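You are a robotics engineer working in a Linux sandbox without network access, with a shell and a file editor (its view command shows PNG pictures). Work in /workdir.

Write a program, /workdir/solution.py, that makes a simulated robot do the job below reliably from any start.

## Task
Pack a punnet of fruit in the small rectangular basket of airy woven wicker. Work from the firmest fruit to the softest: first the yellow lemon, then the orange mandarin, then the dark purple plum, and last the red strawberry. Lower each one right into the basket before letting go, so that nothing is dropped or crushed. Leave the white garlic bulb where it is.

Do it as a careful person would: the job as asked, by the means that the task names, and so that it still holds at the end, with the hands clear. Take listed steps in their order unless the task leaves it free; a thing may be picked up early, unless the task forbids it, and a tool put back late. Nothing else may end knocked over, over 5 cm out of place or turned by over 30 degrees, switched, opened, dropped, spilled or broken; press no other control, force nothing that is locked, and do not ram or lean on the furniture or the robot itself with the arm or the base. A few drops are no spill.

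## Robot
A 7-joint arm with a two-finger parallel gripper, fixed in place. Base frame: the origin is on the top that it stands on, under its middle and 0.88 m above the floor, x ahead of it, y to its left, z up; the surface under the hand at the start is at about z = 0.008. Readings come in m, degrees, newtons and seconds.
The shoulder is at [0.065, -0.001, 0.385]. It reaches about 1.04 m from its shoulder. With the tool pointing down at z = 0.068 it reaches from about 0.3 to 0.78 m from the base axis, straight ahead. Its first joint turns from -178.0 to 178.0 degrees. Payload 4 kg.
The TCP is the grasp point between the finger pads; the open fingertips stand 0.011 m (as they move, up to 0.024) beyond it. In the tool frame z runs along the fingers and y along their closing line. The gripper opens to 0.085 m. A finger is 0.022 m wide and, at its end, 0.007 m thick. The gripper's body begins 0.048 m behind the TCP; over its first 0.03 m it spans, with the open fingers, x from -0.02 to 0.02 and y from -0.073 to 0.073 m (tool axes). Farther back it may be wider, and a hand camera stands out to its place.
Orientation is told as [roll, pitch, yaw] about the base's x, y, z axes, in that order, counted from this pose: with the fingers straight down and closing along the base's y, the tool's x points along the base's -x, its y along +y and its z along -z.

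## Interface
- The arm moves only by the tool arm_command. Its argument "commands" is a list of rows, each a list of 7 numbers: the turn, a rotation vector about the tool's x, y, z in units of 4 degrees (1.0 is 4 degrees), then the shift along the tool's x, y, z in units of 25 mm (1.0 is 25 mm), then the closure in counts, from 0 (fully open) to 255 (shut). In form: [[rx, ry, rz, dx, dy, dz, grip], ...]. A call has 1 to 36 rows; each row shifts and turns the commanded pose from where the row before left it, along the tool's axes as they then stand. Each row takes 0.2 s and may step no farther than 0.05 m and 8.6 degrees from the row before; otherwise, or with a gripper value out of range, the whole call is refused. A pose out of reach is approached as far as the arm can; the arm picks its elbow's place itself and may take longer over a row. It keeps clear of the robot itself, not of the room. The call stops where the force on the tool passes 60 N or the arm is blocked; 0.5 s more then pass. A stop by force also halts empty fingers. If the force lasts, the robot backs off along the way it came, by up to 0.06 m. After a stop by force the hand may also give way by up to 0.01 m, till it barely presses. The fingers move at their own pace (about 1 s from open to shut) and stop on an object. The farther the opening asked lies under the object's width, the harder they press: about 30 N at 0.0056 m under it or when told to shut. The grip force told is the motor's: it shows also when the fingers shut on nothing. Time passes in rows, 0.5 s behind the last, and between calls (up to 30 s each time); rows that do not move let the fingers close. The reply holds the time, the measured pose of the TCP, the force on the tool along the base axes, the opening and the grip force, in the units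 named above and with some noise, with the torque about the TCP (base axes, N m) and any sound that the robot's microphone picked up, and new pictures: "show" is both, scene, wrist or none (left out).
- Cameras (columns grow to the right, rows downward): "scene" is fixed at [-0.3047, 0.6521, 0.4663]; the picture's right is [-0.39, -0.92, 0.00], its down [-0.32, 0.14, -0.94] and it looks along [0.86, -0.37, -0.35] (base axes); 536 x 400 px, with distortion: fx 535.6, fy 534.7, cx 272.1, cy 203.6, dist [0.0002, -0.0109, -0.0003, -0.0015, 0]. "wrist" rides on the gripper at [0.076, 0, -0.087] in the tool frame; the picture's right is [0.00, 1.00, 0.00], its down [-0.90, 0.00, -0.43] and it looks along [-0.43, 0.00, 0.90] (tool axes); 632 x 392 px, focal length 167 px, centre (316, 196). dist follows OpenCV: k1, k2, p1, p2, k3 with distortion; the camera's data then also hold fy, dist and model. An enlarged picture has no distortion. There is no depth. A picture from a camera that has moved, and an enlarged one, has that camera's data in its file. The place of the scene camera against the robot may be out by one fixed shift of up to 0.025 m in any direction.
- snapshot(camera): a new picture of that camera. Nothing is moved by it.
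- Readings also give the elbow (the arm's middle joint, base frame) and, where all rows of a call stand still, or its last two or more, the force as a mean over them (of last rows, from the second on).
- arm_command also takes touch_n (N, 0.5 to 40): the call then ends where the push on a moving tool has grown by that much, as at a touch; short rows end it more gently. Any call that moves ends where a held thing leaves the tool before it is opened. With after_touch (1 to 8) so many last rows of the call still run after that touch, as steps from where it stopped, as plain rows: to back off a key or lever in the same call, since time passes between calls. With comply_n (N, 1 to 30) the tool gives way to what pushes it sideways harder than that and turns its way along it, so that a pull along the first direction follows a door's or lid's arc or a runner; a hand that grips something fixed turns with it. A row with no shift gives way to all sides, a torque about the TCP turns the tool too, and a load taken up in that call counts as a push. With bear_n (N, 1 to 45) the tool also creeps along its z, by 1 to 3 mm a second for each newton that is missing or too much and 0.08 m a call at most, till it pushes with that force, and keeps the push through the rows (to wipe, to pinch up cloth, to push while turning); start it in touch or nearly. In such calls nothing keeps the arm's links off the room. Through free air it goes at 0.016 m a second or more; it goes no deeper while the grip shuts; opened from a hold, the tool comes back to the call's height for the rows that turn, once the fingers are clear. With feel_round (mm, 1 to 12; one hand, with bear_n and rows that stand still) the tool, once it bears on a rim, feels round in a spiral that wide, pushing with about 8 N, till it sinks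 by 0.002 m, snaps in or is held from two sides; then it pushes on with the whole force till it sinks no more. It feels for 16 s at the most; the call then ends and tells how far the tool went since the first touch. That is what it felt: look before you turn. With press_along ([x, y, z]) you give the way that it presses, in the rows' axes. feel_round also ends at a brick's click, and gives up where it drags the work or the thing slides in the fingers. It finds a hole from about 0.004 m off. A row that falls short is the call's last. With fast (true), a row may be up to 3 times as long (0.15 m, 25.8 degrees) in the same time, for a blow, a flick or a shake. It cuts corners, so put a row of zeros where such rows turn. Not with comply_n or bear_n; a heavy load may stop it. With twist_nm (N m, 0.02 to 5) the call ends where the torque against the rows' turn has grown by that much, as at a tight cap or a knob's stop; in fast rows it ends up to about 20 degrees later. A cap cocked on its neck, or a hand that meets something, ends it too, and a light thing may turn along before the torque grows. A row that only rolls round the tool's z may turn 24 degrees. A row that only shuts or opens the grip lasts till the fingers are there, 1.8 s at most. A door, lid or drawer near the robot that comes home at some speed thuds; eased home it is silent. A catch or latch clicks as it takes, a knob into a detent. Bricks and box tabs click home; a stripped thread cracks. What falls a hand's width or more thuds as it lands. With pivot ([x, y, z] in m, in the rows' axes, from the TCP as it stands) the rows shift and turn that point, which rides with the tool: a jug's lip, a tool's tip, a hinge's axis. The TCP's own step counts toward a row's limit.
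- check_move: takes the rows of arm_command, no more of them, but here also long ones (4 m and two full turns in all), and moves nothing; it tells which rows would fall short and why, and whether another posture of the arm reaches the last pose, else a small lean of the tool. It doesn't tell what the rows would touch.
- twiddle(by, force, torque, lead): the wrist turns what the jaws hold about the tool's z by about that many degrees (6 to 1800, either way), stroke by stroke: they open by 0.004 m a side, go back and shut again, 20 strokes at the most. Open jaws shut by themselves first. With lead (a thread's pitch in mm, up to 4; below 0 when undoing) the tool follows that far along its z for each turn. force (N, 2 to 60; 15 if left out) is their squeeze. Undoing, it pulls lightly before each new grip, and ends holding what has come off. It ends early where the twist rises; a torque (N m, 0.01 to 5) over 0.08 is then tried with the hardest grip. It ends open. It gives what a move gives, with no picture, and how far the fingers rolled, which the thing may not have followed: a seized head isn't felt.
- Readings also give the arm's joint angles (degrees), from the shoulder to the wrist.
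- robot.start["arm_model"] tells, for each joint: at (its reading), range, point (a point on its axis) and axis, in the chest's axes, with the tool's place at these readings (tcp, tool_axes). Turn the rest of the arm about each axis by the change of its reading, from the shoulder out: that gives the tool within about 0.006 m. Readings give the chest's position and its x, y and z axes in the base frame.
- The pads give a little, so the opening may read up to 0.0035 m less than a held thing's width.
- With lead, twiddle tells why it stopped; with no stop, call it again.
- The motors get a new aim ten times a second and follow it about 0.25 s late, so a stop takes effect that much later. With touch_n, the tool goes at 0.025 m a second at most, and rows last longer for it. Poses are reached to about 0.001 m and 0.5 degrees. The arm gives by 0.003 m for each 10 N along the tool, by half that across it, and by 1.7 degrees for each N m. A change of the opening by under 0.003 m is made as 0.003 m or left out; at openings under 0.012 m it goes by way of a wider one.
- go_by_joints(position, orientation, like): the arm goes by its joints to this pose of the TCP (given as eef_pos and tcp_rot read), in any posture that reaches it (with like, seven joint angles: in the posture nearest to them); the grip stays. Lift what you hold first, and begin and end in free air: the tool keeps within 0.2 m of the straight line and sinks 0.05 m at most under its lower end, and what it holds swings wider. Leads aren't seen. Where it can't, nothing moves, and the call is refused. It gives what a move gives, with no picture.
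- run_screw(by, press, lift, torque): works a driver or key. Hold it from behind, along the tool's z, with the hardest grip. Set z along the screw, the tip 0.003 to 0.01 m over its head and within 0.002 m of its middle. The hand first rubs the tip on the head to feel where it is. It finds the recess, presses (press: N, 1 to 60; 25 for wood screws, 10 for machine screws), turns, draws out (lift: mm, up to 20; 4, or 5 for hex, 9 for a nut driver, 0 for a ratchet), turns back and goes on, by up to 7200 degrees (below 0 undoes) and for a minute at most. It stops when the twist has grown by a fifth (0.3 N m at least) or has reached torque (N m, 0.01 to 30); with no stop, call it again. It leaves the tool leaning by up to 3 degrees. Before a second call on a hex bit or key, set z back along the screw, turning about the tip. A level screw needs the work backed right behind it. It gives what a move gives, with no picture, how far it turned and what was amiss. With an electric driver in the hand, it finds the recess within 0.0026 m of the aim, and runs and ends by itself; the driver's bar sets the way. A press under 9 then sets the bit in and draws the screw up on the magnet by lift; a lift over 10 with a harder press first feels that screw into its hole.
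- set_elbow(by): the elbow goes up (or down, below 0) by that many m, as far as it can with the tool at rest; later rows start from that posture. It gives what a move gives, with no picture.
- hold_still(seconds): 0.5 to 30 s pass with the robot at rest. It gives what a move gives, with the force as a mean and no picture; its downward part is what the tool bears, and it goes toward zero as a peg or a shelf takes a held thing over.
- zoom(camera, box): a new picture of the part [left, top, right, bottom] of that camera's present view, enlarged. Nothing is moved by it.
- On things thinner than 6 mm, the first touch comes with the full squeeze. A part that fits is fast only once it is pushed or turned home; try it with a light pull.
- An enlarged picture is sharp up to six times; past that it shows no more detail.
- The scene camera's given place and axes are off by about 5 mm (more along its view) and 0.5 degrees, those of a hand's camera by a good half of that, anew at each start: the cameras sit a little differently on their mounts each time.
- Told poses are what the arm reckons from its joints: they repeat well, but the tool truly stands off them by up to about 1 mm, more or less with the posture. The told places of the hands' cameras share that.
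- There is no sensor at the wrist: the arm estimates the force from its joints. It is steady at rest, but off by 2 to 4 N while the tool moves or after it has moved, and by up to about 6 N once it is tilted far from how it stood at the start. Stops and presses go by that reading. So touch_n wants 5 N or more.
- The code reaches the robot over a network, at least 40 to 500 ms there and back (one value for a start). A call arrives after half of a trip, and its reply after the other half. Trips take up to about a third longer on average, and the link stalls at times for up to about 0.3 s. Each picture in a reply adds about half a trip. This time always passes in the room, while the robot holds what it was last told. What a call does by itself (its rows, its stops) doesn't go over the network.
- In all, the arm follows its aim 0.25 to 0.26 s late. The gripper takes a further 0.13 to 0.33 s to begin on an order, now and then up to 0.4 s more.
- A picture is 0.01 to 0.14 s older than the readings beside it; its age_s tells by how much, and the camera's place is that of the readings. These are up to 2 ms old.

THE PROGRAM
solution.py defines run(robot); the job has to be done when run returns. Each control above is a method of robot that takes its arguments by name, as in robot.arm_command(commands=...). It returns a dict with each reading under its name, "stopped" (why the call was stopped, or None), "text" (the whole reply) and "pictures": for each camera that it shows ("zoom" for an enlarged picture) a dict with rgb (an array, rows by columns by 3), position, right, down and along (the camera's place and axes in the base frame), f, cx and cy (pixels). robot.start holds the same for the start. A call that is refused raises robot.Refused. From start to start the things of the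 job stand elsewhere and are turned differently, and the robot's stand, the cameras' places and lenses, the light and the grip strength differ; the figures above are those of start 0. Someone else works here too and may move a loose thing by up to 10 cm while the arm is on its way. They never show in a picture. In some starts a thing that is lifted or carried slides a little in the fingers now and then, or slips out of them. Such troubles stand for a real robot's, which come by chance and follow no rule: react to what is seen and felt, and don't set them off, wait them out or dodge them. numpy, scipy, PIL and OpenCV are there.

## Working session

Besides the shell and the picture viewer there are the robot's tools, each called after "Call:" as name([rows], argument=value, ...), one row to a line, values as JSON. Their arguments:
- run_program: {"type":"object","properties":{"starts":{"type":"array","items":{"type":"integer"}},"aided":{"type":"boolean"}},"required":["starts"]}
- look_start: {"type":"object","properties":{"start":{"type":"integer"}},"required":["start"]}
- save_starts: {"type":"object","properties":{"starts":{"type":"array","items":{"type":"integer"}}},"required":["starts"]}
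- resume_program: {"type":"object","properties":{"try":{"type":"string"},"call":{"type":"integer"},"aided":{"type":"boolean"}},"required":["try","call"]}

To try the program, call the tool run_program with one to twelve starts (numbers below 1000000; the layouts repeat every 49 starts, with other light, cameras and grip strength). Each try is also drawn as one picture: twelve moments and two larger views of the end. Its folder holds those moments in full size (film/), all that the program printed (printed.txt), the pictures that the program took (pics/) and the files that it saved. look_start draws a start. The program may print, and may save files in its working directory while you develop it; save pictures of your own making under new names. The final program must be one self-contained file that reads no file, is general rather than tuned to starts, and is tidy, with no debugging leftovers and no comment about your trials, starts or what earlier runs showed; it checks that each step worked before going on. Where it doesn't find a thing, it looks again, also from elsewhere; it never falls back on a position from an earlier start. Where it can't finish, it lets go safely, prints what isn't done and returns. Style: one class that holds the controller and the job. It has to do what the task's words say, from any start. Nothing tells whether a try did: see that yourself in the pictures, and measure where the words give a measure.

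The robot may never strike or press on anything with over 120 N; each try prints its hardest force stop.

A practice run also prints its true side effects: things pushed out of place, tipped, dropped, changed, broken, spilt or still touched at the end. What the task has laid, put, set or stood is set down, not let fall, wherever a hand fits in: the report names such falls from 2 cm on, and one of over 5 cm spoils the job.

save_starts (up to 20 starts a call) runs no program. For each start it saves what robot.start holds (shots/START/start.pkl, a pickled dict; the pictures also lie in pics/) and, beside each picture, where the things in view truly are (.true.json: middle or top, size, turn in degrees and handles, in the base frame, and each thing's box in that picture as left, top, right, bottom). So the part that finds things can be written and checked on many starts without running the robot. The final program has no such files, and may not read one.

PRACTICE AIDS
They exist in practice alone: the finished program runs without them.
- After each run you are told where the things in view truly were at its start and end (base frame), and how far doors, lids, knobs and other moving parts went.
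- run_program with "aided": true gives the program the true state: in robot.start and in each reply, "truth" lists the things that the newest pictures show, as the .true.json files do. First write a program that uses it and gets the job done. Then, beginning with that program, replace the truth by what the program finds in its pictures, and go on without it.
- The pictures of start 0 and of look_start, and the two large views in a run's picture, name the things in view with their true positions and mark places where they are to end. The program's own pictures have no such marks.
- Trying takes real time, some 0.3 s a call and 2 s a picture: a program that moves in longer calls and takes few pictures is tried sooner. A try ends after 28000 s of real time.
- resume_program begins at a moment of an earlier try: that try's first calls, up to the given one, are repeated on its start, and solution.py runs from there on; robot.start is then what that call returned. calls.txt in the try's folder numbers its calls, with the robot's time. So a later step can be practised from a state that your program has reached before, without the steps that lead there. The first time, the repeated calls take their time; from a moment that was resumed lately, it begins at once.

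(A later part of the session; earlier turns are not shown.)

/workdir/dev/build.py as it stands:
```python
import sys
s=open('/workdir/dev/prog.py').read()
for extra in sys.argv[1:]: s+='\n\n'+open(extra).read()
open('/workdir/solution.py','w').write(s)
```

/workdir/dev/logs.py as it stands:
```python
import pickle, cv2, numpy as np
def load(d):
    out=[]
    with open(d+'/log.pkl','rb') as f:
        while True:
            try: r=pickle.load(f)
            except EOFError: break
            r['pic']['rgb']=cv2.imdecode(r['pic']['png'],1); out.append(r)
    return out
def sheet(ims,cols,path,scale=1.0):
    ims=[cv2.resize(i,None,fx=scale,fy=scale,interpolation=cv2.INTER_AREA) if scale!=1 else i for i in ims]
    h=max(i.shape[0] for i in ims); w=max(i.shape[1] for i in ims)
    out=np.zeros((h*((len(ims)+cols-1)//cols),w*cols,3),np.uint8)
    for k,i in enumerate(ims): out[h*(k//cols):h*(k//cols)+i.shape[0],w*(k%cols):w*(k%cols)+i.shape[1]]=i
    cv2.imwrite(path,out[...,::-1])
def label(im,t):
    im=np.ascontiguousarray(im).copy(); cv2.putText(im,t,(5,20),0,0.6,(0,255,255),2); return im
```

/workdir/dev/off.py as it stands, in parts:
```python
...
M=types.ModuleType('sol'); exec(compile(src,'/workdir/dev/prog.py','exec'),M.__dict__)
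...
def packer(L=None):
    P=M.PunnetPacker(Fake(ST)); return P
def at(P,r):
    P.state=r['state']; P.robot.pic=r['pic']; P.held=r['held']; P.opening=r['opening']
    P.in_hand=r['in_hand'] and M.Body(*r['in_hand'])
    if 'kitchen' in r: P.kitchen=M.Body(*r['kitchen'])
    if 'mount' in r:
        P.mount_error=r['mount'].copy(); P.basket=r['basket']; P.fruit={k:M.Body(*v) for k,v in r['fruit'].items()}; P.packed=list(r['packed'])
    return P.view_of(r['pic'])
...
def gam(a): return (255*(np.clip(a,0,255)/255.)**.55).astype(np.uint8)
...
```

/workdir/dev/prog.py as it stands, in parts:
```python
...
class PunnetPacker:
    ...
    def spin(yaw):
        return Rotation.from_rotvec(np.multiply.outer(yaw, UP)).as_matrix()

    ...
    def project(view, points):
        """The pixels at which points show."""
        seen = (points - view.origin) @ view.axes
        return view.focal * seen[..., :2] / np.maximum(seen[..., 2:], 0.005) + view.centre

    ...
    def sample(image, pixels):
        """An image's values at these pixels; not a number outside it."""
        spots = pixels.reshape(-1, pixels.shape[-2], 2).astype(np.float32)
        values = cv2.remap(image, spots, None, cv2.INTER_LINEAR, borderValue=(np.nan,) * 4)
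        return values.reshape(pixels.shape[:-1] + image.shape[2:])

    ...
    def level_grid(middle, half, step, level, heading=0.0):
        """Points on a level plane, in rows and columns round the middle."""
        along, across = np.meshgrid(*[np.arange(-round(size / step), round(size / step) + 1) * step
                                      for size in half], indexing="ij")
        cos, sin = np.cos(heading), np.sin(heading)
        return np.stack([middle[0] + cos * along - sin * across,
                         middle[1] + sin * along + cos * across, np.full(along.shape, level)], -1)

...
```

```bash
cd /workdir; sed -n 720,1060p dev/prog.py
```

```text
    @staticmethod
    def level_grid(middle, half, step, level, heading=0.0):
        """Points on a level plane, in rows and columns round the middle."""
        along, across = np.meshgrid(*[np.arange(-round(size / step), round(size / step) + 1) * step
                                      for size in half], indexing="ij")
        cos, sin = np.cos(heading), np.sin(heading)
        return np.stack([middle[0] + cos * along - sin * across,
                         middle[1] + sin * along + cos * across, np.full(along.shape, level)], -1)

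    def calibrate(self):
        """Find how the camera truly sits on the hand, from the edges of the open finger pads."""
        half, tip = self.state["grip_width"] / 2, self.tip_reach(self.state["grip_width"])
        ends = [(x, y, tip) for x in np.linspace(-0.007, 0.007, 10) for y in (-half, half)]
        sides = [(-0.011, y, z) for z in tip - np.linspace(0.006, 0.023, 10) for y in (-half, half)]
        tool = self.axes(self.pose)
        points = self.pose[:3] + np.array(ends + sides) @ tool.T
        outward = np.repeat([tool[:, 2], -tool[:, 0]], 20, axis=0)
        view = self.photograph(np.vstack([points + corner for corner in self.corners(0.012)]))
        best = np.zeros(3)
        for step, reach in ((0.0012, 12), (0.0004, 4), (0.0001, 5)):
            light = np.sqrt(self.blur(view.rgb.mean(2), max(5 * step * view.focal, 1.0)) + 10)
            steps = np.arange(-reach, reach + 1) * step
            errors = best + np.stack(np.meshgrid(steps, steps, steps), -1).reshape(-1, 3)
            shifted = points - (errors @ tool.T)[:, None]
            outside, inside = (self.sample(light, self.project(view, shifted + way * outward))
                               for way in (max(step, 0.0004), -max(step, 0.0004)))
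            contrast = np.nan_to_num(outside - inside).reshape(len(errors), 2, 10, 2).mean(2)
            score = np.sqrt(np.maximum(contrast, 0)).mean((1, 2))
            best = errors[np.argmax(score)]
        sharp = contrast[np.argmax(score)].min() > 1.5
        if sharp:
            self.mount_error += best
        return sharp

    # ------------------------------------------------------------------ finding the kitchen

    def match_kitchen(self, view, half, turn, step):
        """Turns and shifts of the frame, within these bounds, that put the furniture's edges on
        those in a picture: rows of score, turn and shift, the best first."""
        plan = self.level_grid(KITCHEN, KITCHEN_HALF, step, 0.0)
        pattern = np.zeros((*plan.shape[:2], 2), np.float32)
        for axis, place, first, last, sign in KITCHEN_EDGES:
            across, along = plan[..., axis], plan[..., 1 - axis]
            near = np.maximum(1 - np.abs(across - place) / step, 0)
            pattern[..., axis] += sign * (1 + axis) * near * (first < along) * (along < last)
        pattern /= np.abs(pattern).sum()
        grid = self.level_grid(KITCHEN, KITCHEN_HALF + half, step, 0.006)
        light = self.uncovered(view, np.log(self.blur(view.rgb.mean(2), 0.7) + 12))
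        found = []
        for heading in np.linspace(-turn, turn, int(turn / step / 3) * 2 + 1):
            flat = self.sample(light, self.project(view, grid @ self.spin(heading).T))
            slopes = np.dstack(np.gradient(self.blur(flat, 0.003 / step), step))
            score = cv2.matchTemplate(np.nan_to_num(np.tanh(slopes / 6)), pattern, cv2.TM_CCORR)
            best = np.unravel_index(np.argmax(score), score.shape)
            found.append((score[best], heading, *(grid[best] - plan[0, 0])[:2]))
        return np.array(sorted(found, reverse=True))

    def correct_kitchen(self, heading, *shift):
        axes = self.kitchen.axes @ self.spin(heading)
        self.kitchen = Body(self.kitchen.centre + axes @ [*shift, 0.0], axes)

    def find_kitchen(self):
        """Find how the robot stands in the kitchen, looking round till one heading stands out."""
        unwind = -np.sign(self.state["joint angles"][6]) * np.pi / 2
        for attempt in range(4):
            if attempt:
                self.arrive(self.pose + [0.0, 0.0, 0.0, 0.0, 0.0, unwind])
            best, *others = self.match_kitchen(self.photograph(), 0.2, np.pi, 0.005)
            rival = next(other for other in others if abs(self.wrap(other[1] - best[1])) > 0.2)
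            if best[0] > max(0.2, 1.3 * rival[0]):
                self.correct_kitchen(*best[1:])
                return
        raise LookupError("the counter and the sink were not recognised")

    def refine_kitchen(self):
        """Measure the frame closely, by the edges near the wall, where the hand has least room."""
        self.arrive(WALL_VIEW)
        view = self.photograph(self.corners([0.14, 0.33, 0.0]) + [WALL_X - 0.13, WALL_VIEW[1], 0.0])
        score, *correction = self.match_kitchen(view, 0.025, 0.03, 0.001)[0]
        if score > 0.1:
            self.correct_kitchen(*correction)

    # ------------------------------------------------------------------ finding the fruit

    def colour_map(self, view, name):
        """From zero to one, how much each pixel has the fruit's colours, or a blend of them."""
        kind = FRUIT[name]
        smooth = self.blur(view.rgb, 1.0)
        hue, saturation, value = cv2.split(cv2.cvtColor(smooth, cv2.COLOR_RGB2HSV))
        vivid = (saturation > kind.saturation) * np.minimum(saturation * value / kind.chroma, 1)
        blend, *pure = [vivid * ((hue - first) % 360 < last - first)
                        for first, last in [(np.min(kind.hues), np.max(kind.hues)), *kind.hues]]
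        return np.minimum(blend, cv2.dilate(sum(pure), np.ones((7, 7))))

    def spot_fruit(self, view, name, middle, half, level):
        """Where a patch of the fruit's colour and size lies in an area, and how well it fits."""
        radii = FRUIT[name].radii
        step = radii[1] / 10
        grid = self.level_grid(middle, np.ones(2) * half + 2 * radii[0], step, level + radii[2])
        colours = self.uncovered(view, self.colour_map(view, name))
        colour = self.sample(colours, self.project(view, grid))
        distance = np.hypot(*np.mgrid[-30:31, -30:31]) * step
        disc, _ = self.zone_mean(colour, distance < radii[1], 0.75)
        ring, _ = self.zone_mean(colour, np.abs(distance - 1.75 * radii[0]) < 0.25 * radii[0], 0.75)
        score = self.blur(disc - 2 * ring, 2.0)
        score[np.any(np.abs(grid[..., :2] - middle[:2]) > half, axis=-1)] = 0
        best = np.unravel_index(np.argmax(score), score.shape)
        return grid[best], score[best]

    @staticmethod
    def miss(name, body, origins, rays):
        """How far sight lines pass outside a fruit's skin."""
        shrink = body.axes / FRUIT[name].outline
        start, way = (origins - body.centre) @ shrink, rays @ shrink
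        nearest = start - way * (np.sum(start * way, -1) / np.sum(way * way, -1))[:, None]
        size = np.linalg.norm(nearest, axis=-1)
        return (size - 1) * size / np.linalg.norm(nearest / FRUIT[name].outline, axis=-1)

    def trace_fruit(self, view, name, body, reach):
        """Sight lines along the fruit's edge, sought within reach of its expected outline."""
        stretch = body.axes * FRUIT[name].outline
        eye = np.linalg.solve(stretch, view.origin - body.centre)
        first = self.unit(np.cross(eye, [0.3, 0.8, 0.1]))
        angles = np.linspace(0, 2 * np.pi, 72, endpoint=False)[:, None]
        ring = np.cos(angles) * first + np.sin(angles) * np.cross(self.unit(eye), first)
        ring = eye / (eye @ eye) + np.sqrt(1 - 1 / (eye @ eye)) * ring
        outward = self.unit(ring @ np.linalg.inv(stretch))
        offsets = np.linspace(-reach, reach, 41)
        points = (body.centre + ring @ stretch.T)[:, None] + offsets[:, None] * outward[:, None]

        pixel = np.linalg.norm(view.origin - body.centre) / view.focal
        root = np.sqrt(self.blur(view.rgb, max(0.7, reach / 15 / pixel)) + 4)
        vivid = self.uncovered(view, root.max(2) - 2 * root.min(2))
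        span = max(pixel, 0.0005, reach / 10) * outward[:, None]
        edges = (self.sample(vivid, self.project(view, points - span))
                 - self.sample(vivid, self.project(view, points + span)))
        clear = np.isfinite(edges[:, 12:29]).all(1)
        edges = np.nan_to_num(edges)
        peaks = np.argmax(edges * (1 - 0.5 * (offsets / reach) ** 2), axis=1)
        lines = np.arange(len(points))
        weights = np.clip(edges[lines, peaks] / 2.0, 0, 1) * clear * (peaks % 40 > 0)
        return np.column_stack([np.tile(view.origin, (len(lines), 1)),
                                self.unit(points[lines, peaks] - view.origin), weights])

    def fit_fruit(self, view, name, guess, doubt, earlier=()):
        """The fruit's place and turn from its outlines, given a guess and its doubt by axis."""
        def body_at(change):
            return Body(guess.centre + change[:3], self.spin(change[3]) @ guess.axes)

        def errors(change, lines):
            misses = self.miss(name, body_at(change), lines[:, :3], lines[:, 3:6]) / 0.001
            soft = misses / (1 + misses ** 2) ** 0.25
            return np.r_[0.5 * lines[:, 6] * soft, change[:3] / doubt, 0.1 * change[3]]

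        change = np.zeros(4)
        for reach in (0.008, 0.005, 0.003):
            outline = self.trace_fruit(view, name, body_at(change), reach)
            change = least_squares(errors, change, x_scale=[0.001, 0.001, 0.001, 0.2],
                                   args=(np.vstack([outline, *earlier]),), max_nfev=20).x
        misses = self.miss(name, body_at(change), outline[:, :3], outline[:, 3:6])
        return body_at(change), outline, np.mean(outline[:, 6] / (1 + (misses / 0.002) ** 4))

    def find_fruit(self, view, name, middle, half, level, edged=0.45):
        """The fruit at that level in an area, if that share of its outline shows; else None."""
        centre, colour = self.spot_fruit(view, name, middle, half, level)
        if colour < 0.2:
            return None
        fits = [self.fit_fruit(view, name, Body(centre, self.spin(heading)), RESTING)
                for heading in np.radians([0, 60, 120])]
        body, _, sharpness = max(fits, key=lambda fit: fit[2])
        return body if sharpness > edged and colour * sharpness > 0.22 else None

    def notice_fruit(self, view, names, middle, half, level, edged=0.45):
        """Update those of these fruits that show in an area, and tell which ones do."""
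        view, seen = view._replace(covered=view.covered.copy()), []
        for name in names:
            body = self.find_fruit(view, name, middle, half, level, edged)
            if body is not None:
                self.fruit[name] = body
                self.cover(view, self.skin(name, body))
                seen.append(name)
        return seen

    def look_at_fruit(self, name, outlines):
        """Measure a fruit anew, adding to its outlines; returns how far it has moved."""
        old, reach = self.fruit[name], FRUIT[name].radii[0] + 0.02
        level = old.centre[2] - FRUIT[name].radii[2]
        view = self.photograph(old.centre + self.corners(reach))
        body = self.find_fruit(view, name, old.centre, reach, level)
        if body is None:
            del self.fruit[name]
            raise RuntimeError(f"the {name} is not where it was")
        moved = np.linalg.norm(body.centre - old.centre)
        if moved > 0.005:
            outlines.clear()
        fitted, outline, _ = self.fit_fruit(view, name, body, [0.02, 0.02, 0.01], outlines)
        if not outlines or abs(fitted.centre[2] - body.centre[2]) < 0.0055:
            fitted, outline, _ = self.fit_fruit(view, name, body, RESTING, outlines)
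        self.fruit[name] = fitted
        outlines.append(outline)
        return moved

    def measured_width(self, name, outline):
        """A fruit's width between the pads, from its outline as seen from here."""
        kind, centre = FRUIT[name], self.fruit[name].centre
        sharp = outline[:, 6] >= min(0.5, np.quantile(outline[:, 6], 0.7))
        starts, rays = np.hsplit(outline[sharp, :6], 2)
        edge = starts + rays * np.sum((centre - starts) * rays, 1, keepdims=True)
        across = np.sort(edge @ self.axes(self.pose)[:, 1])
        width = across[-2] - across[1] + 2 * (kind.radii[1] - kind.outline[1])
        return np.clip(width, 2 * kind.radii[1], 2 * kind.radii.max())

    def see_hold(self):
        """Where the held fruit shows, in the tool frame; None if it doesn't."""
        guess = self.held_body()
        view = self.photograph(guess.centre + self.corners(FRUIT[self.held].radii[0] + 0.012))
        body, _, sharpness = self.fit_fruit(view, self.held, guess, [0.005] * 3)
        return (body.centre - self.pose[:3]) @ self.axes(self.pose) if sharpness > 0.3 else None

    def track_slide(self):
        """Allow for the fruit having slid in the fingers; returns by how much it has."""
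        shown = self.see_hold()
        if shown is None:
            return 0.0
        slide = (shown - self.shown_in_hand) * [1, 0, 1]
        sight = self.unit(shown - self.tool_view.origin)  # depth along it is only half as sure
        if np.linalg.norm(slide - 0.5 * (slide @ sight) * sight) < 0.0028:
            return 0.0
        self.in_hand = Body(self.in_hand.centre + slide, self.in_hand.axes)
        self.shown_in_hand = shown
        return np.linalg.norm(slide)

    # ------------------------------------------------------------------ finding the basket

    def weave_score(self, flat, step):
        """How much of a basket round each point is mottled as wicker is; lines don't count."""
        (xx, xy), (_, yy) = map(np.gradient, np.gradient(self.blur(flat, 0.003 / step)))
        lesser = np.abs(np.abs(xx + yy) - np.hypot(xx - yy, 2 * xy)) / 2 * (0.003 / step) ** 2
        mottle = np.nan_to_num(np.tanh(lesser / 0.025), nan=0.3).astype(np.float32)
        return cv2.blur(mottle, tuple(int(half / step) * 2 + 1 for half in BASKET_HALF[::-1]))

    def rim_score(self, flat, step):
        """How well a rim round each point follows long edges with a plain band outside them."""
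        strengths = []
        for axis, turn in ((0, 1), (1, -1)):
            slope = np.gradient(flat, axis=axis)
            run, side = (int(half / step) * 2 + 1
                         for half in (0.015, BASKET_HALF[1 - axis] - BASKET_CORNER))
            edge = np.tanh(np.abs(cv2.blur(np.nan_to_num(slope), (run, 1)[::turn])) / (200 * step))
            edge, unseen = (cv2.blur(self.blur(part, 0.001 / step), (side, 1)[::turn])
                            for part in (edge, np.isnan(slope).astype(np.float32)))
            rim, beyond = (round((BASKET_HALF[axis] + out) / step) for out in (-0.003, 0.004))
            strengths += [np.roll(edge + 0.2 * unseen, way * rim, axis)
                          - 0.3 * np.roll(edge, way * beyond, axis) for way in (-1, 1)]
        return np.mean(np.sqrt(np.maximum(strengths, 0.02)), axis=0) ** 2

    def match_basket(self, view, judge, guess, half, turn, step):
        """The basket within half of the guess's place and turn of its heading that scores best."""
        pixel = (view.origin[2] - BASKET_RIM) / view.focal
        light = np.log(self.blur(view.rgb.mean(2), max(0.5 * step / pixel, 0.6)) + 12)
        light = self.uncovered(view, light)
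        found = []
        for heading in guess[2] + np.linspace(-turn, turn, int(turn / step / 25) * 2 + 3):
            reach = np.abs(self.spin(heading)[:2, :2]).T @ (np.ones(2) * half) + BASKET_HALF + 0.01
            grid = self.level_grid(guess, reach, step, BASKET_RIM - 0.001, heading)
            score = judge(self.sample(light, self.project(view, grid)), step)
            score[np.any(np.abs(grid[..., :2] - guess[:2]) > half, axis=-1)] = 0
            best = np.unravel_index(np.argmax(score), score.shape)
            found.append((score[best], *grid[best][:2], heading))
        score, *basket = max(found)
        return np.array(basket), score

    def find_basket(self, view, guess, half, turn):
        """The basket in a picture, first by its weave and then by its rim, and the two scores."""
        basket, woven = self.match_basket(view, self.weave_score, guess, half, turn, 0.003)
        basket, _ = self.match_basket(view, self.rim_score, basket, 0.05, 0.35, 0.001)
        basket, score = self.match_basket(view, self.rim_score, basket, 0.002, 0.02, 0.0005)
        return basket, woven, score

    def sight_basket(self):
        """A picture of the basket, and its place: the old one unless another fits better."""
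        box = self.corners([*(BASKET_HALF + 0.03), BASKET_RIM / 2]) + UP * BASKET_RIM / 2
        view = self.without_load(self.photograph(self.from_basket_frame(box)))
        near, near_score = self.match_basket(view, self.rim_score, self.basket, 0.003, 0.02, 0.0005)
        far, _, far_score = self.find_basket(view, self.basket, 0.11, 0.6)
        agreed = np.linalg.norm(far[:2] - near[:2]) < 0.004
        if max(near_score, far_score) < (0.24 if agreed else 0.34):
            return view, None
        return view, far if far_score > 1.15 * near_score else near

    def set_basket(self, basket):
        """Note the basket's place; what is packed in it goes along."""
        if self.basket is None:
            along, across = self.spin(basket[2]).T[:2]
            self.slot_signs = (1 if along[0] < along[1] / 2 else -1, 1 if across[0] > 0 else -1)
        else:
            basket[2] -= np.pi * np.round((basket[2] - self.basket[2]) / np.pi)
            turn = self.spin(basket[2] - self.basket[2])
            for name in self.packed:
                body = self.fruit[name]
                centre = turn @ (body.centre - [*self.basket[:2], 0.0]) + [*basket[:2], 0.0]
                self.fruit[name] = Body(centre, turn @ body.axes)
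        self.basket = basket

    def rim_corners(self, inset=0.0):
        return self.from_basket_frame(self.corners([*(BASKET_HALF - inset), 0.0]) + UP * BASKET_RIM)

    def notice_contents(self, view, names):
        """Update those of these fruits that show in the basket, and tell which ones do."""
        mouth = view._replace(covered=np.zeros_like(view.covered))
        self.cover(mouth, self.rim_corners(0.007))
        view = view._replace(covered=view.covered | (1 - mouth.covered))
        return self.notice_fruit(view, names, self.basket, BASKET_HALF[0], BASKET_WALL)

    # ------------------------------------------------------------------ surveying the counter

    def notice_vessels(self, view):
        """Find the mug and the glass by their dark rims, and the mug's handle by its red."""
        self.cover(view, self.rim_corners())
        light = self.uncovered(view, np.log(view.rgb.mean(2) + 12))
        redness = self.uncovered(view, np.log((view.rgb[..., 0] + 12) / (view.rgb[..., 1] + 12)))
        found = {}
        for name, (radius, top) in VESSELS.items():
            grid = self.level_grid(COUNTER, COUNTER_HALF - radius, 0.001, top)
            pixels = self.project(view, grid)
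            flat = self.sample(light, pixels)
            flat = np.nan_to_num(flat, nan=np.nanmedian(flat))
            line = np.tanh(cv2.morphologyEx(flat, cv2.MORPH_BLACKHAT, np.ones((9, 9))) / 0.5)
            ring = np.abs(np.hypot(*np.mgrid[-50:51, -50:51]) - 1000 * radius + 1.5) < 1.5
            score = cv2.filter2D(line, -1, ring.astype(np.float32) / ring.sum())
            for post in found.values():
                apart = np.linalg.norm(grid[..., :2] - post.centre, axis=-1)
                score[apart < post.radius + radius] = 0
            if score.max() < 0.37:
                continue
            centre = grid[np.unravel_index(np.argmax(score), score.shape)][:2]
            found[name] = Post(centre, radius + 0.003, top + 0.002)
            offsets = grid[..., :2] - centre
            beside = np.abs(np.linalg.norm(offsets, axis=-1) - radius - 0.018) < 0.012
            handle = beside & (self.sample(redness, pixels) > 0.4)
```

```bash
cd /workdir; sed -n 1060,1370p dev/prog.py; cat dev/z7.py; cat dev/prep.py; cat dev/probe.py; ls runs | tail -15
```

```text
            handle = beside & (self.sample(redness, pixels) > 0.4)
            if name == "mug" and handle.sum() > 30:
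                way = self.unit(np.median(offsets[handle], axis=0))
                found["handle"] = Post(centre + (radius + 0.018) * way, 0.019, top)
        self.posts.update(found)

    def cover_obstacles(self, view):
        """Mark the parts of a picture that the basket and the things to be left alone cover."""
        self.cover(view, self.rim_corners())
        ring = self.spin(np.arange(12) * np.pi / 6)[..., 0]
        for post in self.posts.values():
            self.cover(view, np.vstack([post.radius * ring + [*post.centre, level]
                                        for level in (BOARD_Z, post.top)]))

    def notice_garlic(self, view):
        """Find the garlic: a pale disc that is pinker and brighter than the counter round it."""
        self.cover_obstacles(view)
        light, (red, green, _) = np.log(view.rgb.mean(2) + 12), cv2.split(np.log(view.rgb + 12))
        pale = (np.ptp(np.log(view.rgb + 12), axis=2) < 0.4) & (light > np.median(light) - 0.5)
        tint = self.uncovered(view, np.where(pale, red - green + 0.2 * light, np.nan))
        grid = self.level_grid(COUNTER, COUNTER_HALF, GARLIC_RADIUS / 12, GARLIC_RADIUS)
        flat = self.sample(tint, self.project(view, grid))
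        distance = np.hypot(*np.mgrid[-20:21, -20:21]) / 12
        disc, disc_seen = self.zone_mean(flat, distance < 0.9, 0.1)
        ring, ring_seen = self.zone_mean(flat, np.abs(distance - 1.35) < 0.25, 0.1)
        score = (disc - ring) * (disc_seen > 0.9) * (ring_seen > 0.6)
        if score.max() > 0.1:
            centre = grid[np.unravel_index(np.argmax(score), score.shape)][:2]
            self.posts["garlic"] = Post(centre, GARLIC_RADIUS + 0.002, 2.2 * GARLIC_RADIUS)

    def notice_loose(self, view, middle, half, but=()):
        """Update the fruits that show on the counter within an area, and tell which ones do."""
        self.cover_obstacles(view)
        names = [name for name in FRUIT if name not in (*self.packed, self.held, *but)]
        return self.notice_fruit(view, names, middle, half, BOARD_Z, edged=0.63)

    def survey(self, wanted):
        """Look over the counter from place after place, till the basket and these fruits show."""
        missing = {"basket", *wanted}
        margin = np.array([0.0, 0.08])
        counter = self.corners([*(COUNTER_HALF + margin), 0.0]) + [*(COUNTER - margin), 0.03]
        for shift in SURVEY_SHIFTS:
            self.travel(SURVEY + [*shift, 0.0, 0.0, 0.0])
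            view = self.without_load(self.photograph(counter))
            basket, woven, rim = self.find_basket(view, np.r_[COUNTER, 0], COUNTER_HALF, np.pi / 2)
            if "basket" in missing and woven > 0.41 and rim > 0.18:
                self.set_basket(basket)
                missing.remove("basket")
            if self.basket is None:
                continue
            unheld = [name for name in FRUIT if name != self.held]
            inside = self.notice_contents(view, unheld) if self.taken_from is not None else []
            if not any(shift):
                self.notice_vessels(view)
                self.notice_garlic(view)
            missing -= {*inside, *self.notice_loose(view, COUNTER, COUNTER_HALF, inside)}
            if not missing:
                break
        return missing

    # ------------------------------------------------------------------ the job

    def prepare(self):
        """Take the working posture, calibrate the camera and measure the kitchen with it."""
        self.find_kitchen()
        self.leave_corner()
        self.find_kitchen()
        self.take_posture()
        self.set_opening(MAX_OPENING)
        for shift in SURVEY_SHIFTS:
            self.arrive(self.raised(SURVEY + [*shift, 0.0, 0.0, 0.0], 0.24))
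            if self.calibrate():
                break
        self.refine_kitchen()

    def roll_clear(self, name):
        """Roll a hemmed-in fruit towards free space, under the shut fingertips."""
        body = self.fruit.pop(name)
        headings = np.arange(16) * np.pi / 8
        ways = self.spin(headings)[..., 0]
        ends = (body.centre + 0.025 * ways)[:, None]
        spaces = [self.basket_clearance(ends, self.inside_basket(body.centre)),
                  self.room_clearance(ends), self.fruit_clearance(ends, name)]
        best = np.argmax(np.min(spaces, axis=0))
        height = self.half_height(name, body.axes) + self.tip_reach(0.0) - 0.006
        on_top = body.centre - 0.25 * FRUIT[name].radii[1] * ways[best] + height * UP
        poses = np.array([[*on_top, 0.0, 0.0, headings[best] + turn] for turn in (0.0, np.pi)])
        hand = self.placed_points(poses, self.hand_points(0.0))
        room = self.room_clearance(hand) - self.strain(poses)
        if room.max() > 0.005:
            pose = poses[np.argmax(room)]
            self.set_opening(0.003)
            self.travel(self.raised(pose, self.travel_height()))
            self.feel_down(pose, 0.003)
            self.follow(self.way_to(self.pose + [*0.04 * ways[best], 0.0, 0.0, 0.0], 0.004))

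    def hover(self, name, pitch):
        """Go over a fruit, with the fingers set for it; returns the pose to take it from."""
        grasp, clear, opening = self.plan_grasp(name, pitch)
        if clear < -0.006:
            self.roll_clear(name)
            raise RuntimeError(f"the {name} lay hemmed in")
        self.opening = min(opening, MAX_OPENING)
        self.travel(self.raised(grasp, self.hover_height(name)))
        return grasp

    def aim(self, name, outlines):
        """Find a fruit from over it, following it if it was moved; returns the grasp's pose."""
        # The plum stands on its end and would roll away if it were set down tilted.
        pitch = self.release_pitch(name) if name == "plum" else 0.0
        grasp = self.hover(name, pitch)
        expected = self.fruit[name].centre
        if self.inside_basket(expected):
            return grasp
        self.notice_loose(self.photograph(), expected, 0.13)
        if np.linalg.norm(self.fruit[name].centre - expected) > 0.02:
            grasp = self.hover(name, pitch)
        for _ in range(3):
            self.look_at_fruit(name, outlines)
            before, grasp = grasp, self.hover(name, pitch)
            if abs(self.wrap(grasp[5] - before[5])) < 0.3:
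                break
        return grasp

    def reach_round(self, name, grasp, outlines):
        """Bring the fingers down round a fruit, looking anew unless the basket hides it."""
        kind = FRUIT[name]
        for back in (kind.radii[2] + kind.depth + 0.012, 0.0, 0.0, 0.0):
            if back:
                self.arrive(self.backed(grasp, back))
            elif not self.feel_down(grasp, 0.005):
                raise RuntimeError(f"the fingers met something beside the {name}")
            centre = self.fruit[name].centre
            if not self.inside_basket(centre) and self.look_at_fruit(name, outlines) > 0.008:
                raise RuntimeError(f"the {name} has moved")
            grasp = grasp + np.r_[self.fruit[name].centre - centre, 0.0, 0.0, 0.0]
            if not back and np.linalg.norm(self.off_by(grasp)[:3]) < 0.0025:
                return

    def close_on(self, name, outlines):
        """Grip the fruit between the fingers gently, and note how it sits there."""
        body, axes = self.fruit[name], self.axes(self.pose)
        width = self.width_along(name, body, axes[:, 1])
        if not self.squeeze(name, self.measured_width(name, outlines[-1]) if outlines else width):
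            self.set_opening(self.opening + 0.018)
            raise RuntimeError(f"the fingers closed beside the {name}")
        del self.fruit[name]
        self.held, self.taken_from = name, self.pose
        self.in_hand = Body((body.centre - self.pose[:3]) @ axes * [1, 0, 1], axes.T @ body.axes)
        shown = None if self.inside_basket(body.centre) else self.see_hold()
        self.shown_in_hand = self.in_hand.centre if shown is None else shown

    def pick(self, name):
        """Take a fruit and lift it; a way of taking it that fails is avoided next time."""
        outlines = []
        try:
            self.reach_round(name, self.aim(name, outlines), outlines)
            self.close_on(name, outlines)
        except RuntimeError:
            self.failed_grasps.append(self.pose)
            raise
        self.failed_grasps, self.retakes = [], 0
        self.withdraw(0.015)

    def view_basket(self, names, turn=np.pi / 2):
        """Go over the basket, following it if it was moved; tells which fruits lie in it."""
        for _ in range(5):
            self.keep_elbow_out()
            self.travel(self.plan_basket_view(turn))
            view, basket = self.sight_basket()
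            if basket is None:
                self.survey([])
                continue
            moved = np.linalg.norm(basket[:2] - self.basket[:2])
            self.set_basket(basket)
            if moved < 0.008:
                return self.notice_contents(view, names)
        raise RuntimeError("the basket was not found at rest")

    def shows_in_basket(self, name):
        """Look into the basket for a fruit, across it and then along it."""
        return any(name in self.view_basket(self.packed + [name], turn) for turn in (np.pi / 2, 0))

    def hover_over_slot(self):
        """Take the held fruit over its place in the basket; returns the pose that sets it down."""
        width = self.state["grip_width"]
        release, _ = self.plan_release(self.held, self.in_hand, width, self.pose[5])
        self.arrive(self.raised(release, self.travel_height()))
        return release

    def place(self):
        """Lower the held fruit onto the basket's floor and let go."""
        name = self.held
        self.view_basket(self.packed)
        self.track_slide()
        release = self.hover_over_slot()
        _, basket = self.sight_basket()
        if basket is None or np.linalg.norm(basket[:2] - self.basket[:2]) > 0.005:
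            raise RuntimeError("the basket has moved")
        if self.track_slide():
            release = self.hover_over_slot()

        if self.feel_down(self.backed(release, 0.012), 0.005):
            self.feel_down(self.backed(self.pose, -self.gap_below()), 0.002)
        if self.gap_below() > (0.015 if self.blocked_descents < 2 else 0.04):
            self.blocked_descents += 1
            raise RuntimeError(f"the {name} met something on its way down")
        self.let_go()

    def held_body(self):
        axes = self.axes(self.pose)
        return Body(self.pose[:3] + axes @ self.in_hand.centre, axes @ self.in_hand.axes)

    def gap_below(self, ground=BASKET_WALL):
        """How far the hand can go along the fingers till the fruit or a fingertip is down."""
        body = self.held_body()
        tips = self.placed_points(self.pose[None], self.hand_points(self.opening))[0, :, 2].min()
        lowest = min(body.centre[2] - self.half_height(self.held, body.axes), tips - 0.001)
        return (lowest - ground) / -self.axes(self.pose)[2, 2]

    def let_go(self):
        self.fruit[self.held] = self.held_body()
        self.fallen.discard(self.held)
        opening, self.held = self.state["grip_width"] + RELEASE_GAP, None
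        self.set_opening(opening)
        if self.state["grasp_force"] > 1.0:
            self.set_opening(opening + 0.004)
        self.follow(self.way_to(self.backed(self.pose, 0.03), 0.008))
        self.withdraw()

    def withdraw(self, step=0.02):
        """Draw the hand back along the fingers till it is above everything."""
        if self.pose[2] < self.travel_height() - 0.003:
            self.glide(self.way_to(self.raised(self.pose, self.travel_height()), step))

    def put_back(self):
        """Set the held fruit down where it was taken from."""
        self.travel(self.raised(self.taken_from, self.travel_height()))
        self.feel_down(self.backed(self.pose, -self.gap_below(BOARD_Z)), 0.004)
        self.let_go()

    def locate(self, name):
        """Find a fruit that has got away: from where the hand is, or else from high up."""
        view = self.photograph()
        inside = self.notice_contents(view, self.packed + [name])
        if name not in inside + self.notice_loose(view, self.pose, 0.2, inside):
            self.survey([name])
        if name not in self.fruit or self.inside_basket(self.fruit[name].centre):
            self.shows_in_basket(name)
        if name not in self.fruit:
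            raise LookupError(f"the {name} is nowhere to be seen")

    def pack(self, name):
        """Get one fruit into the basket, starting afresh after each setback."""
        self.failed_grasps, self.blocked_descents, self.retakes, self.bumps = [], 0, 0, 0
        for _ in range(12):
            if self.bumps > 2:
                break
            try:
                self.withdraw()
                if not self.held:
                    if name not in self.fruit:
                        self.locate(name)
                    # One that fell into the basket is taken up again and set down properly.
                    if self.retakes > 0 or not self.inside_basket(self.fruit[name].centre):
                        self.retakes -= 1
                        self.pick(name)
                if self.held:
                    self.place()
                if not self.shows_in_basket(name) and name in self.survey([name]):
                    print(f"{name}: it was last seen in the basket, but is hidden now")
                if self.inside_basket(self.fruit[name].centre):
                    self.packed.append(name)
                    return
            except (RuntimeError, self.robot.Refused) as setback:
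                print(f"{name}: {setback}")
        raise RuntimeError(f"the {name} could not be packed")

    def stand_clear(self):
        self.withdraw()
        if self.held:
            self.put_back()
        if self.basket is not None:
            self.travel(np.r_[SURVEY[:2], 0.2, 0.0, 0.0, self.pose[5]])

    def run(self):
        troubles = (RuntimeError, LookupError, self.robot.Refused)
        try:
            self.prepare()
            if "basket" in self.survey(FRUIT):
                raise LookupError("the basket is nowhere to be seen")
            for name in FRUIT:
                self.pack(name)
        except troubles as trouble:
            print(f"Stopped: {trouble}")
        try:
            self.stand_clear()
        except troubles as trouble:
            print(f"The hand is not clear: {trouble}")
        for name in FRUIT:
            if name not in self.packed:
                print(f"Not done: the {name} is not packed.")
            elif name in self.fallen:
                print(f"Not done: the {name} fell into the basket and could not be set down anew.")
        if len(self.packed) == len(FRUIT) and not self.fallen:
            print("All four fruits were set down in the basket.")


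def run(robot):
    PunnetPacker(robot).run()
from off import *
from multiprocessing import Pool
cv2.setNumThreads(1)
def err(k,th):
    h=np.arctan2(k.axes[1,0],k.axes[0,0]); R=M.PunnetPacker.spin(th)
    return [np.degrees(M.PunnetPacker.wrap(h-th))]+[1000*x for p in ([0.724,0.1,0],[0.724,0.6,0]) for x in ((k.centre+k.axes@p)@R-p)[:2]]
def job(d):
    n=int(d.split('start')[1]); th=-np.pi/4 if n%49==26 else 0
    L=load(d); P=packer(); r=[q for q in L if q['tag'] in ('find_kitchen','prepare')][1]
    best,*others=P.match_kitchen(at(P,r),0.2,np.pi,0.005); rival=next(o for o in others if abs(P.wrap(o[1]-best[1]))>0.2); P.correct_kitchen(*best[1:]); e0=err(P.kitchen,th)
    r=[q for q in L if q['tag']=='refine_kitchen'][0]; r['kitchen']=tuple(P.kitchen)
    t=time.time(); b=P.match_kitchen(at(P,r),0.025,0.03,0.001)[0]; P.correct_kitchen(*b[1:])
    return [n,100*best[0],100*rival[0],*e0,100*b[0],*err(P.kitchen,th),time.time()-t]
with Pool(2) as p: R=np.array(p.map(job,sorted(glob.glob('/workdir/runs/038_*'))))
print(R); print(R.mean(0)); print(R.std(0))
def run(robot):
    _Probe(_Traced(robot)).prepare()
import pickle as _pk
class _Probe(PunnetPacker):
    """Development only: logs pictures and compares estimates with the truth when it is given."""
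    truth = {}
    def view_of(self, picture):
        import sys
        if hasattr(self, "tool_view"):
            self.truth = {t["name"]: t for t in self.robot.last.get("truth", [])}
            p = dict(picture); p["png"] = cv2.imencode(".png", p.pop("rgb"))[1]
            with open("log.pkl", "ab") as f:
                _pk.dump(dict(tag=sys._getframe(2).f_code.co_name, pic=p, truth=list(self.truth.values()), pose=self.pose, held=self.held, in_hand=self.in_hand and tuple(self.in_hand), opening=self.opening,
                              kitchen=tuple(self.kitchen), mount=self.mount_error.copy(), basket=self.basket, fruit={k: tuple(v) for k, v in self.fruit.items()}, packed=list(self.packed),
                              state={k: v for k, v in self.state.items() if k not in ("pictures", "text", "truth")}), f)
        return super().view_of(picture)
    def note(self, *a):
        with open("trace.txt", "a") as f: print("   ##", *a, file=f)
    def err(self, name, centre):
        t = self.truth.get(name)
        return None if t is None else ((centre - self.from_base(t["centre"])[:len(centre)]) * 1000).round(1).tolist()
    def match_kitchen(self, *a):
        r = super().match_kitchen(*a); self.score = r[0][0]; return r
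    def correct_kitchen(self, *a):
        super().correct_kitchen(*a); o, R = self.kitchen; h = np.arctan2(R[1, 0], R[0, 0]); T = self.spin(np.round(h / (np.pi / 4)) * np.pi / 4)
        self.note("kitchen", round(self.score, 2), round(np.degrees(h), 2), (1000 * o[:2]).round(1), [(1000 * ((o + R @ p) @ T - p))[:2].round(1).tolist() for p in ([0.724, 0.1, 0], [0.724, 0.6, 0])])
    def calibrate(self):
        r = super().calibrate(); self.note("cal", r, (self.mount_error * 1000).round(1)); return r
    def survey(self, wanted):
        r = super().survey(wanted); self.note("survey", r, self.basket, self.posts, {n: self.err(n, b.centre) for n, b in self.fruit.items()}); return r
    def look_at_fruit(self, name, outlines):
        r = super().look_at_fruit(name, outlines); b = self.fruit[name]; t = self.truth.get(name)
        self.note("look", name, round(1000 * r, 1), self.err(name, b.centre), t and round((np.degrees(np.arctan2(b.axes[1, 0], b.axes[0, 0])) - t["yaw"] + 90) % 180 - 90)); return r
    def squeeze(self, name, width):
        r = super().squeeze(name, width); self.note("squeeze", name, round(1000 * width, 1), self.state["grip_width"], self.state["grasp_force"]); return r
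    def track_slide(self):
        r = super().track_slide(); self.note("hold", self.held, round(1000 * r, 1), self.err(self.held, self.held_body().centre), self.state["grasp_force"])
        if r: print("slid", self.held, round(1000 * r, 1), self.err(self.held, self.held_body().centre))
        return r
    def view_basket(self, names, *a):
        r = super().view_basket(names, *a); self.note("basket", self.err("condiment basket", self.basket[:2]), {n: self.err(n, self.fruit[n].centre) if n in r else "UNSEEN" for n in names})
        if len(r) < len(names): print("unseen", set(names) - set(r), self.held)
        return r
    def plan_release(self, name, in_hand, *a):
        r = super().plan_release(name, in_hand, *a); self.note("room", name, round(1000 * r[1], 1), "tilt", round(np.degrees(np.arccos(min(1, (self.axes(r[0]) @ in_hand.axes)[2, 2])))))
        if r[1] < 0.002: print("tight", name, round(1000 * r[1], 1))
        return r

class _Traced:
    def __init__(self, robot):
        self._robot, self.start, self.Refused, self._n = robot, robot.start, robot.Refused, 0
    def __getattr__(self, name):
        def call(**o):
            self._n += 1
            s = self.last = getattr(self._robot, name)(**o)
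            rows = o.get("commands")
            arg = {k: v for k, v in o.items() if k != "commands"}
            with open("trace.txt", "a") as f:
                if "eef_pos" in s:
                    extra = [l for l in s["text"].split("\n") if not l.startswith(("time", "eef", "tcp", "force", "wrist_t", "grip_w", "grasp_f", "joint", "elbow", "chest"))]
                    print(self._n, s["time"], name[:4], (len(rows), rows[-1][6]) if rows else "", arg, s["eef_pos"], s["tcp_rot"], "j7", s["joint angles"][6], "F", s["force"], "w", s["grip_width"], s["grasp_force"], extra, file=f)
                else:
                    print(self._n, name, arg, file=f)
            return s
        return call

def run(robot):
    _Probe(_Traced(robot)).run()
037_start173
037_start26
037_start348
038_start10
038_start124
038_start14
038_start152
038_start164
038_start21
038_start22
038_start25
038_start26
038_start29
038_start348
038_start7
```

```bash
cd /workdir; python3 dev/build.py; cat dev/off.py; cat dev/z6.py; cd dev; time python3 z7.py
```

```text
import sys,glob,pickle,types,time; sys.path.insert(0,'/workdir/dev')
from logs import *
src=open('/workdir/dev/prog.py').read()
M=types.ModuleType('sol'); exec(compile(src,'/workdir/dev/prog.py','exec'),M.__dict__)
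dirs=sorted(glob.glob('/workdir/runs/022_*')+glob.glob('/workdir/runs/011_*')+['/workdir/runs/009_start0'])
class Fake:
    Refused=ValueError
    def __init__(s,start): s.start=start
    def zoom(s,**k): return {'pictures':{'zoom':s.pic}}
    def snapshot(s,**k): return {'pictures':{'wrist':s.pic}}
ST=pickle.load(open('/workdir/shots/0/start.pkl','rb'))
def packer(L=None):
    P=M.PunnetPacker(Fake(ST)); return P
def at(P,r):
    P.state=r['state']; P.robot.pic=r['pic']; P.held=r['held']; P.opening=r['opening']
    P.in_hand=r['in_hand'] and M.Body(*r['in_hand'])
    if 'kitchen' in r: P.kitchen=M.Body(*r['kitchen'])
    if 'mount' in r:
        P.mount_error=r['mount'].copy(); P.basket=r['basket']; P.fruit={k:M.Body(*v) for k,v in r['fruit'].items()}; P.packed=list(r['packed'])
    return P.view_of(r['pic'])
def truth(r): return {t['name']:t for t in r['truth']}
def yaw(b): return np.degrees(np.arctan2(b.axes[1,0],b.axes[0,0]))
def w90(a): return (a+90)%180-90
def gam(a): return (255*(np.clip(a,0,255)/255.)**.55).astype(np.uint8)
np.set_printoptions(suppress=True,linewidth=200,precision=1)
from off import *
from scipy.signal import find_peaks
step=0.001; acc=0; cnt=0; tiles=[]
for d in sorted(glob.glob('/workdir/runs/038_*')):
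    n=int(d.split('start')[1]); th=-np.pi/4 if n%49==26 else 0
    L=load(d); P=packer(); r=[q for q in L if q['tag']=='refine_kitchen'][0]; r['kitchen']=(np.zeros(3),P.spin(th)); v=at(P,r)
    g=P.level_grid([0.55,0.35],[0.25,0.45],step,0.006); px=P.project(v,g)
    im=P.sample(P.uncovered(v,np.log(P.blur(v.rgb.mean(2),0.7)+12)),px)
    G=np.tanh(np.array(np.gradient(P.blur(im,3),step))/6); acc=acc+np.nan_to_num(G); cnt=cnt+np.isfinite(G)
    if n in (152,22): tiles.append(cv2.resize(gam(np.nan_to_num(P.sample(v.rgb,px))),None,fx=.7,fy=.7))
m=acc/np.maximum(cnt,5)
def prof(k,lo,hi):
    o=(0.3,-0.1); sl=slice(int((lo-o[1-k])/step),int((hi-o[1-k])/step))
    p=m[0][:,sl].mean(1) if k==0 else m[1][sl].mean(0)
    i=find_peaks(np.abs(p),height=0.35,distance=4)[0]
    print('xy'[k],'edges over',lo,hi,[(round(float(o[k]+step*j),3),round(float(p[j]),2)) for j in i])
prof(0,0.31,0.37); prof(0,0.35,0.66); prof(0,0.56,0.70); prof(0,-0.04,0.08); prof(0,0.05,0.26); prof(1,0.46,0.64)
gr=[cv2.cvtColor(cv2.resize((128+127*m[k]).astype(np.uint8),None,fx=.7,fy=.7),cv2.COLOR_GRAY2RGB) for k in (0,1)]
cv2.imwrite('/workdir/pics/refine.png',np.vstack([np.hstack(tiles),np.hstack(gr)])[...,::-1])
[[ 10.   37.8  14.4  -0.9  -3.4  -0.8   4.1  -0.9  30.7   0.9   6.8   4.1  -0.7   4.    2. ]
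 [124.   40.8  13.7  -0.6  -8.8   2.   -3.2   2.   38.7  -1.   -9.3  -3.3  -0.6  -3.4   1.9]
 [ 14.   28.6  11.5  -0.9  -8.5  -0.7  -1.   -0.8  33.9  -0.2   0.4   0.9   1.9   0.9   2.1]
 [152.   28.9  13.9  -0.9  -8.5  -5.6  -1.   -5.7  30.8   0.7   3.    3.1  -3.    3.1   2.2]
 [164.   31.3  14.8  -0.9  -8.4 -10.3  -0.9 -10.3  31.3  -0.2   2.5   2.4   4.    2.4   2.1]
 [ 21.   31.7  11.2  -0.9  -8.5  -0.8  -1.   -0.9  27.1  -0.2  -2.6   0.9  -1.1   0.9   2. ]
 [ 22.   32.7  15.1  -0.9  -3.5  -5.8   4.   -5.9  36.2   0.3   8.5   1.5   5.5   1.5   2.3]
 [ 25.   32.8  11.7   0.   -5.   -5.   -5.   -5.   35.1  -1.2  -6.7  -5.1   3.8  -5.3   2.1]
 [ 26.   46.3  12.4  -0.6  -8.8  -3.1  -3.1  -3.1  37.3   0.6   6.2   2.3   1.4   2.3   2.1]
 [ 29.   29.   14.6  -0.9  -8.5  -5.7  -1.   -5.8  28.6  -0.3  -1.3   0.7   1.7   0.7   2. ]
 [348.   35.6  14.8  -0.9 -13.1  -5.2  -5.5  -5.3  29.2  -0.3   0.1  -6.8   3.1  -6.8   2. ]
 [  7.   37.1  13.9  -0.9  -8.4  -0.8  -0.9  -0.9  29.2   0.2   4.9   0.3   3.4   0.3   2. ]]
[78.5 34.4 13.5 -0.8 -7.8 -3.5 -1.2 -3.5 32.3 -0.1  1.   0.1  1.6  0.   2.1]
[98.3  5.2  1.4  0.2  2.5  3.2  2.8  3.2  3.6  0.6  5.2  3.2  2.4  3.2  0.1]
real	0m31.134s
user	0m56.451s
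sys	0m3.729s
```

```bash
cd /workdir/dev; cat > z8.py <<'EOF'
from off import *
step=0.001; tiles=[]
for n in (124,25,10,22):
    d=f'/workdir/runs/038_start{n}'; th=-np.pi/4 if n%49==26 else 0
    L=load(d); P=packer(); r=[q for q in L if q['tag']=='refine_kitchen'][0]; r['kitchen']=(np.zeros(3),P.spin(th)); v=at(P,r)
    print(n, r['mount']*1000, v.rgb.shape, v.focal, v.origin)
    g=P.level_grid([0.55,0.35],[0.25,0.45],step,0.006); px=P.project(v,g)
    im=gam(np.nan_to_num(P.sample(v.rgb,px))).copy()
    for axis,place,a,b,s in M.KITCHEN_EDGES:
        for t in np.arange(a,b,0.02):
            x,y=(place,t) if axis==0 else (t,place)
            cv2.circle(im,(int(round((y+0.1)/step)),int(round((x-0.3)/step))),1,(255,0,0) if s>0 else (0,255,0),-1)
    tiles.append(im)
cv2.imwrite('/workdir/pics/refine2.png',np.vstack([np.hstack(tiles[:2]),np.hstack(tiles[2:])])[...,::-1])
EOF
python3 z8.py
```

```text
124 [2.5 1.  0. ] (392, 632, 3) 194.9 [0.6 0.3 0.3]
25 [0.9 2.8 0. ] (392, 632, 3) 195.2 [0.6 0.3 0.3]
10 [ 0.  -1.4  1.7] (392, 632, 3) 194.2 [0.6 0.3 0.3]
22 [-1.6 -0.2  5.1] (392, 632, 3) 195.2 [0.6 0.3 0.3]
```

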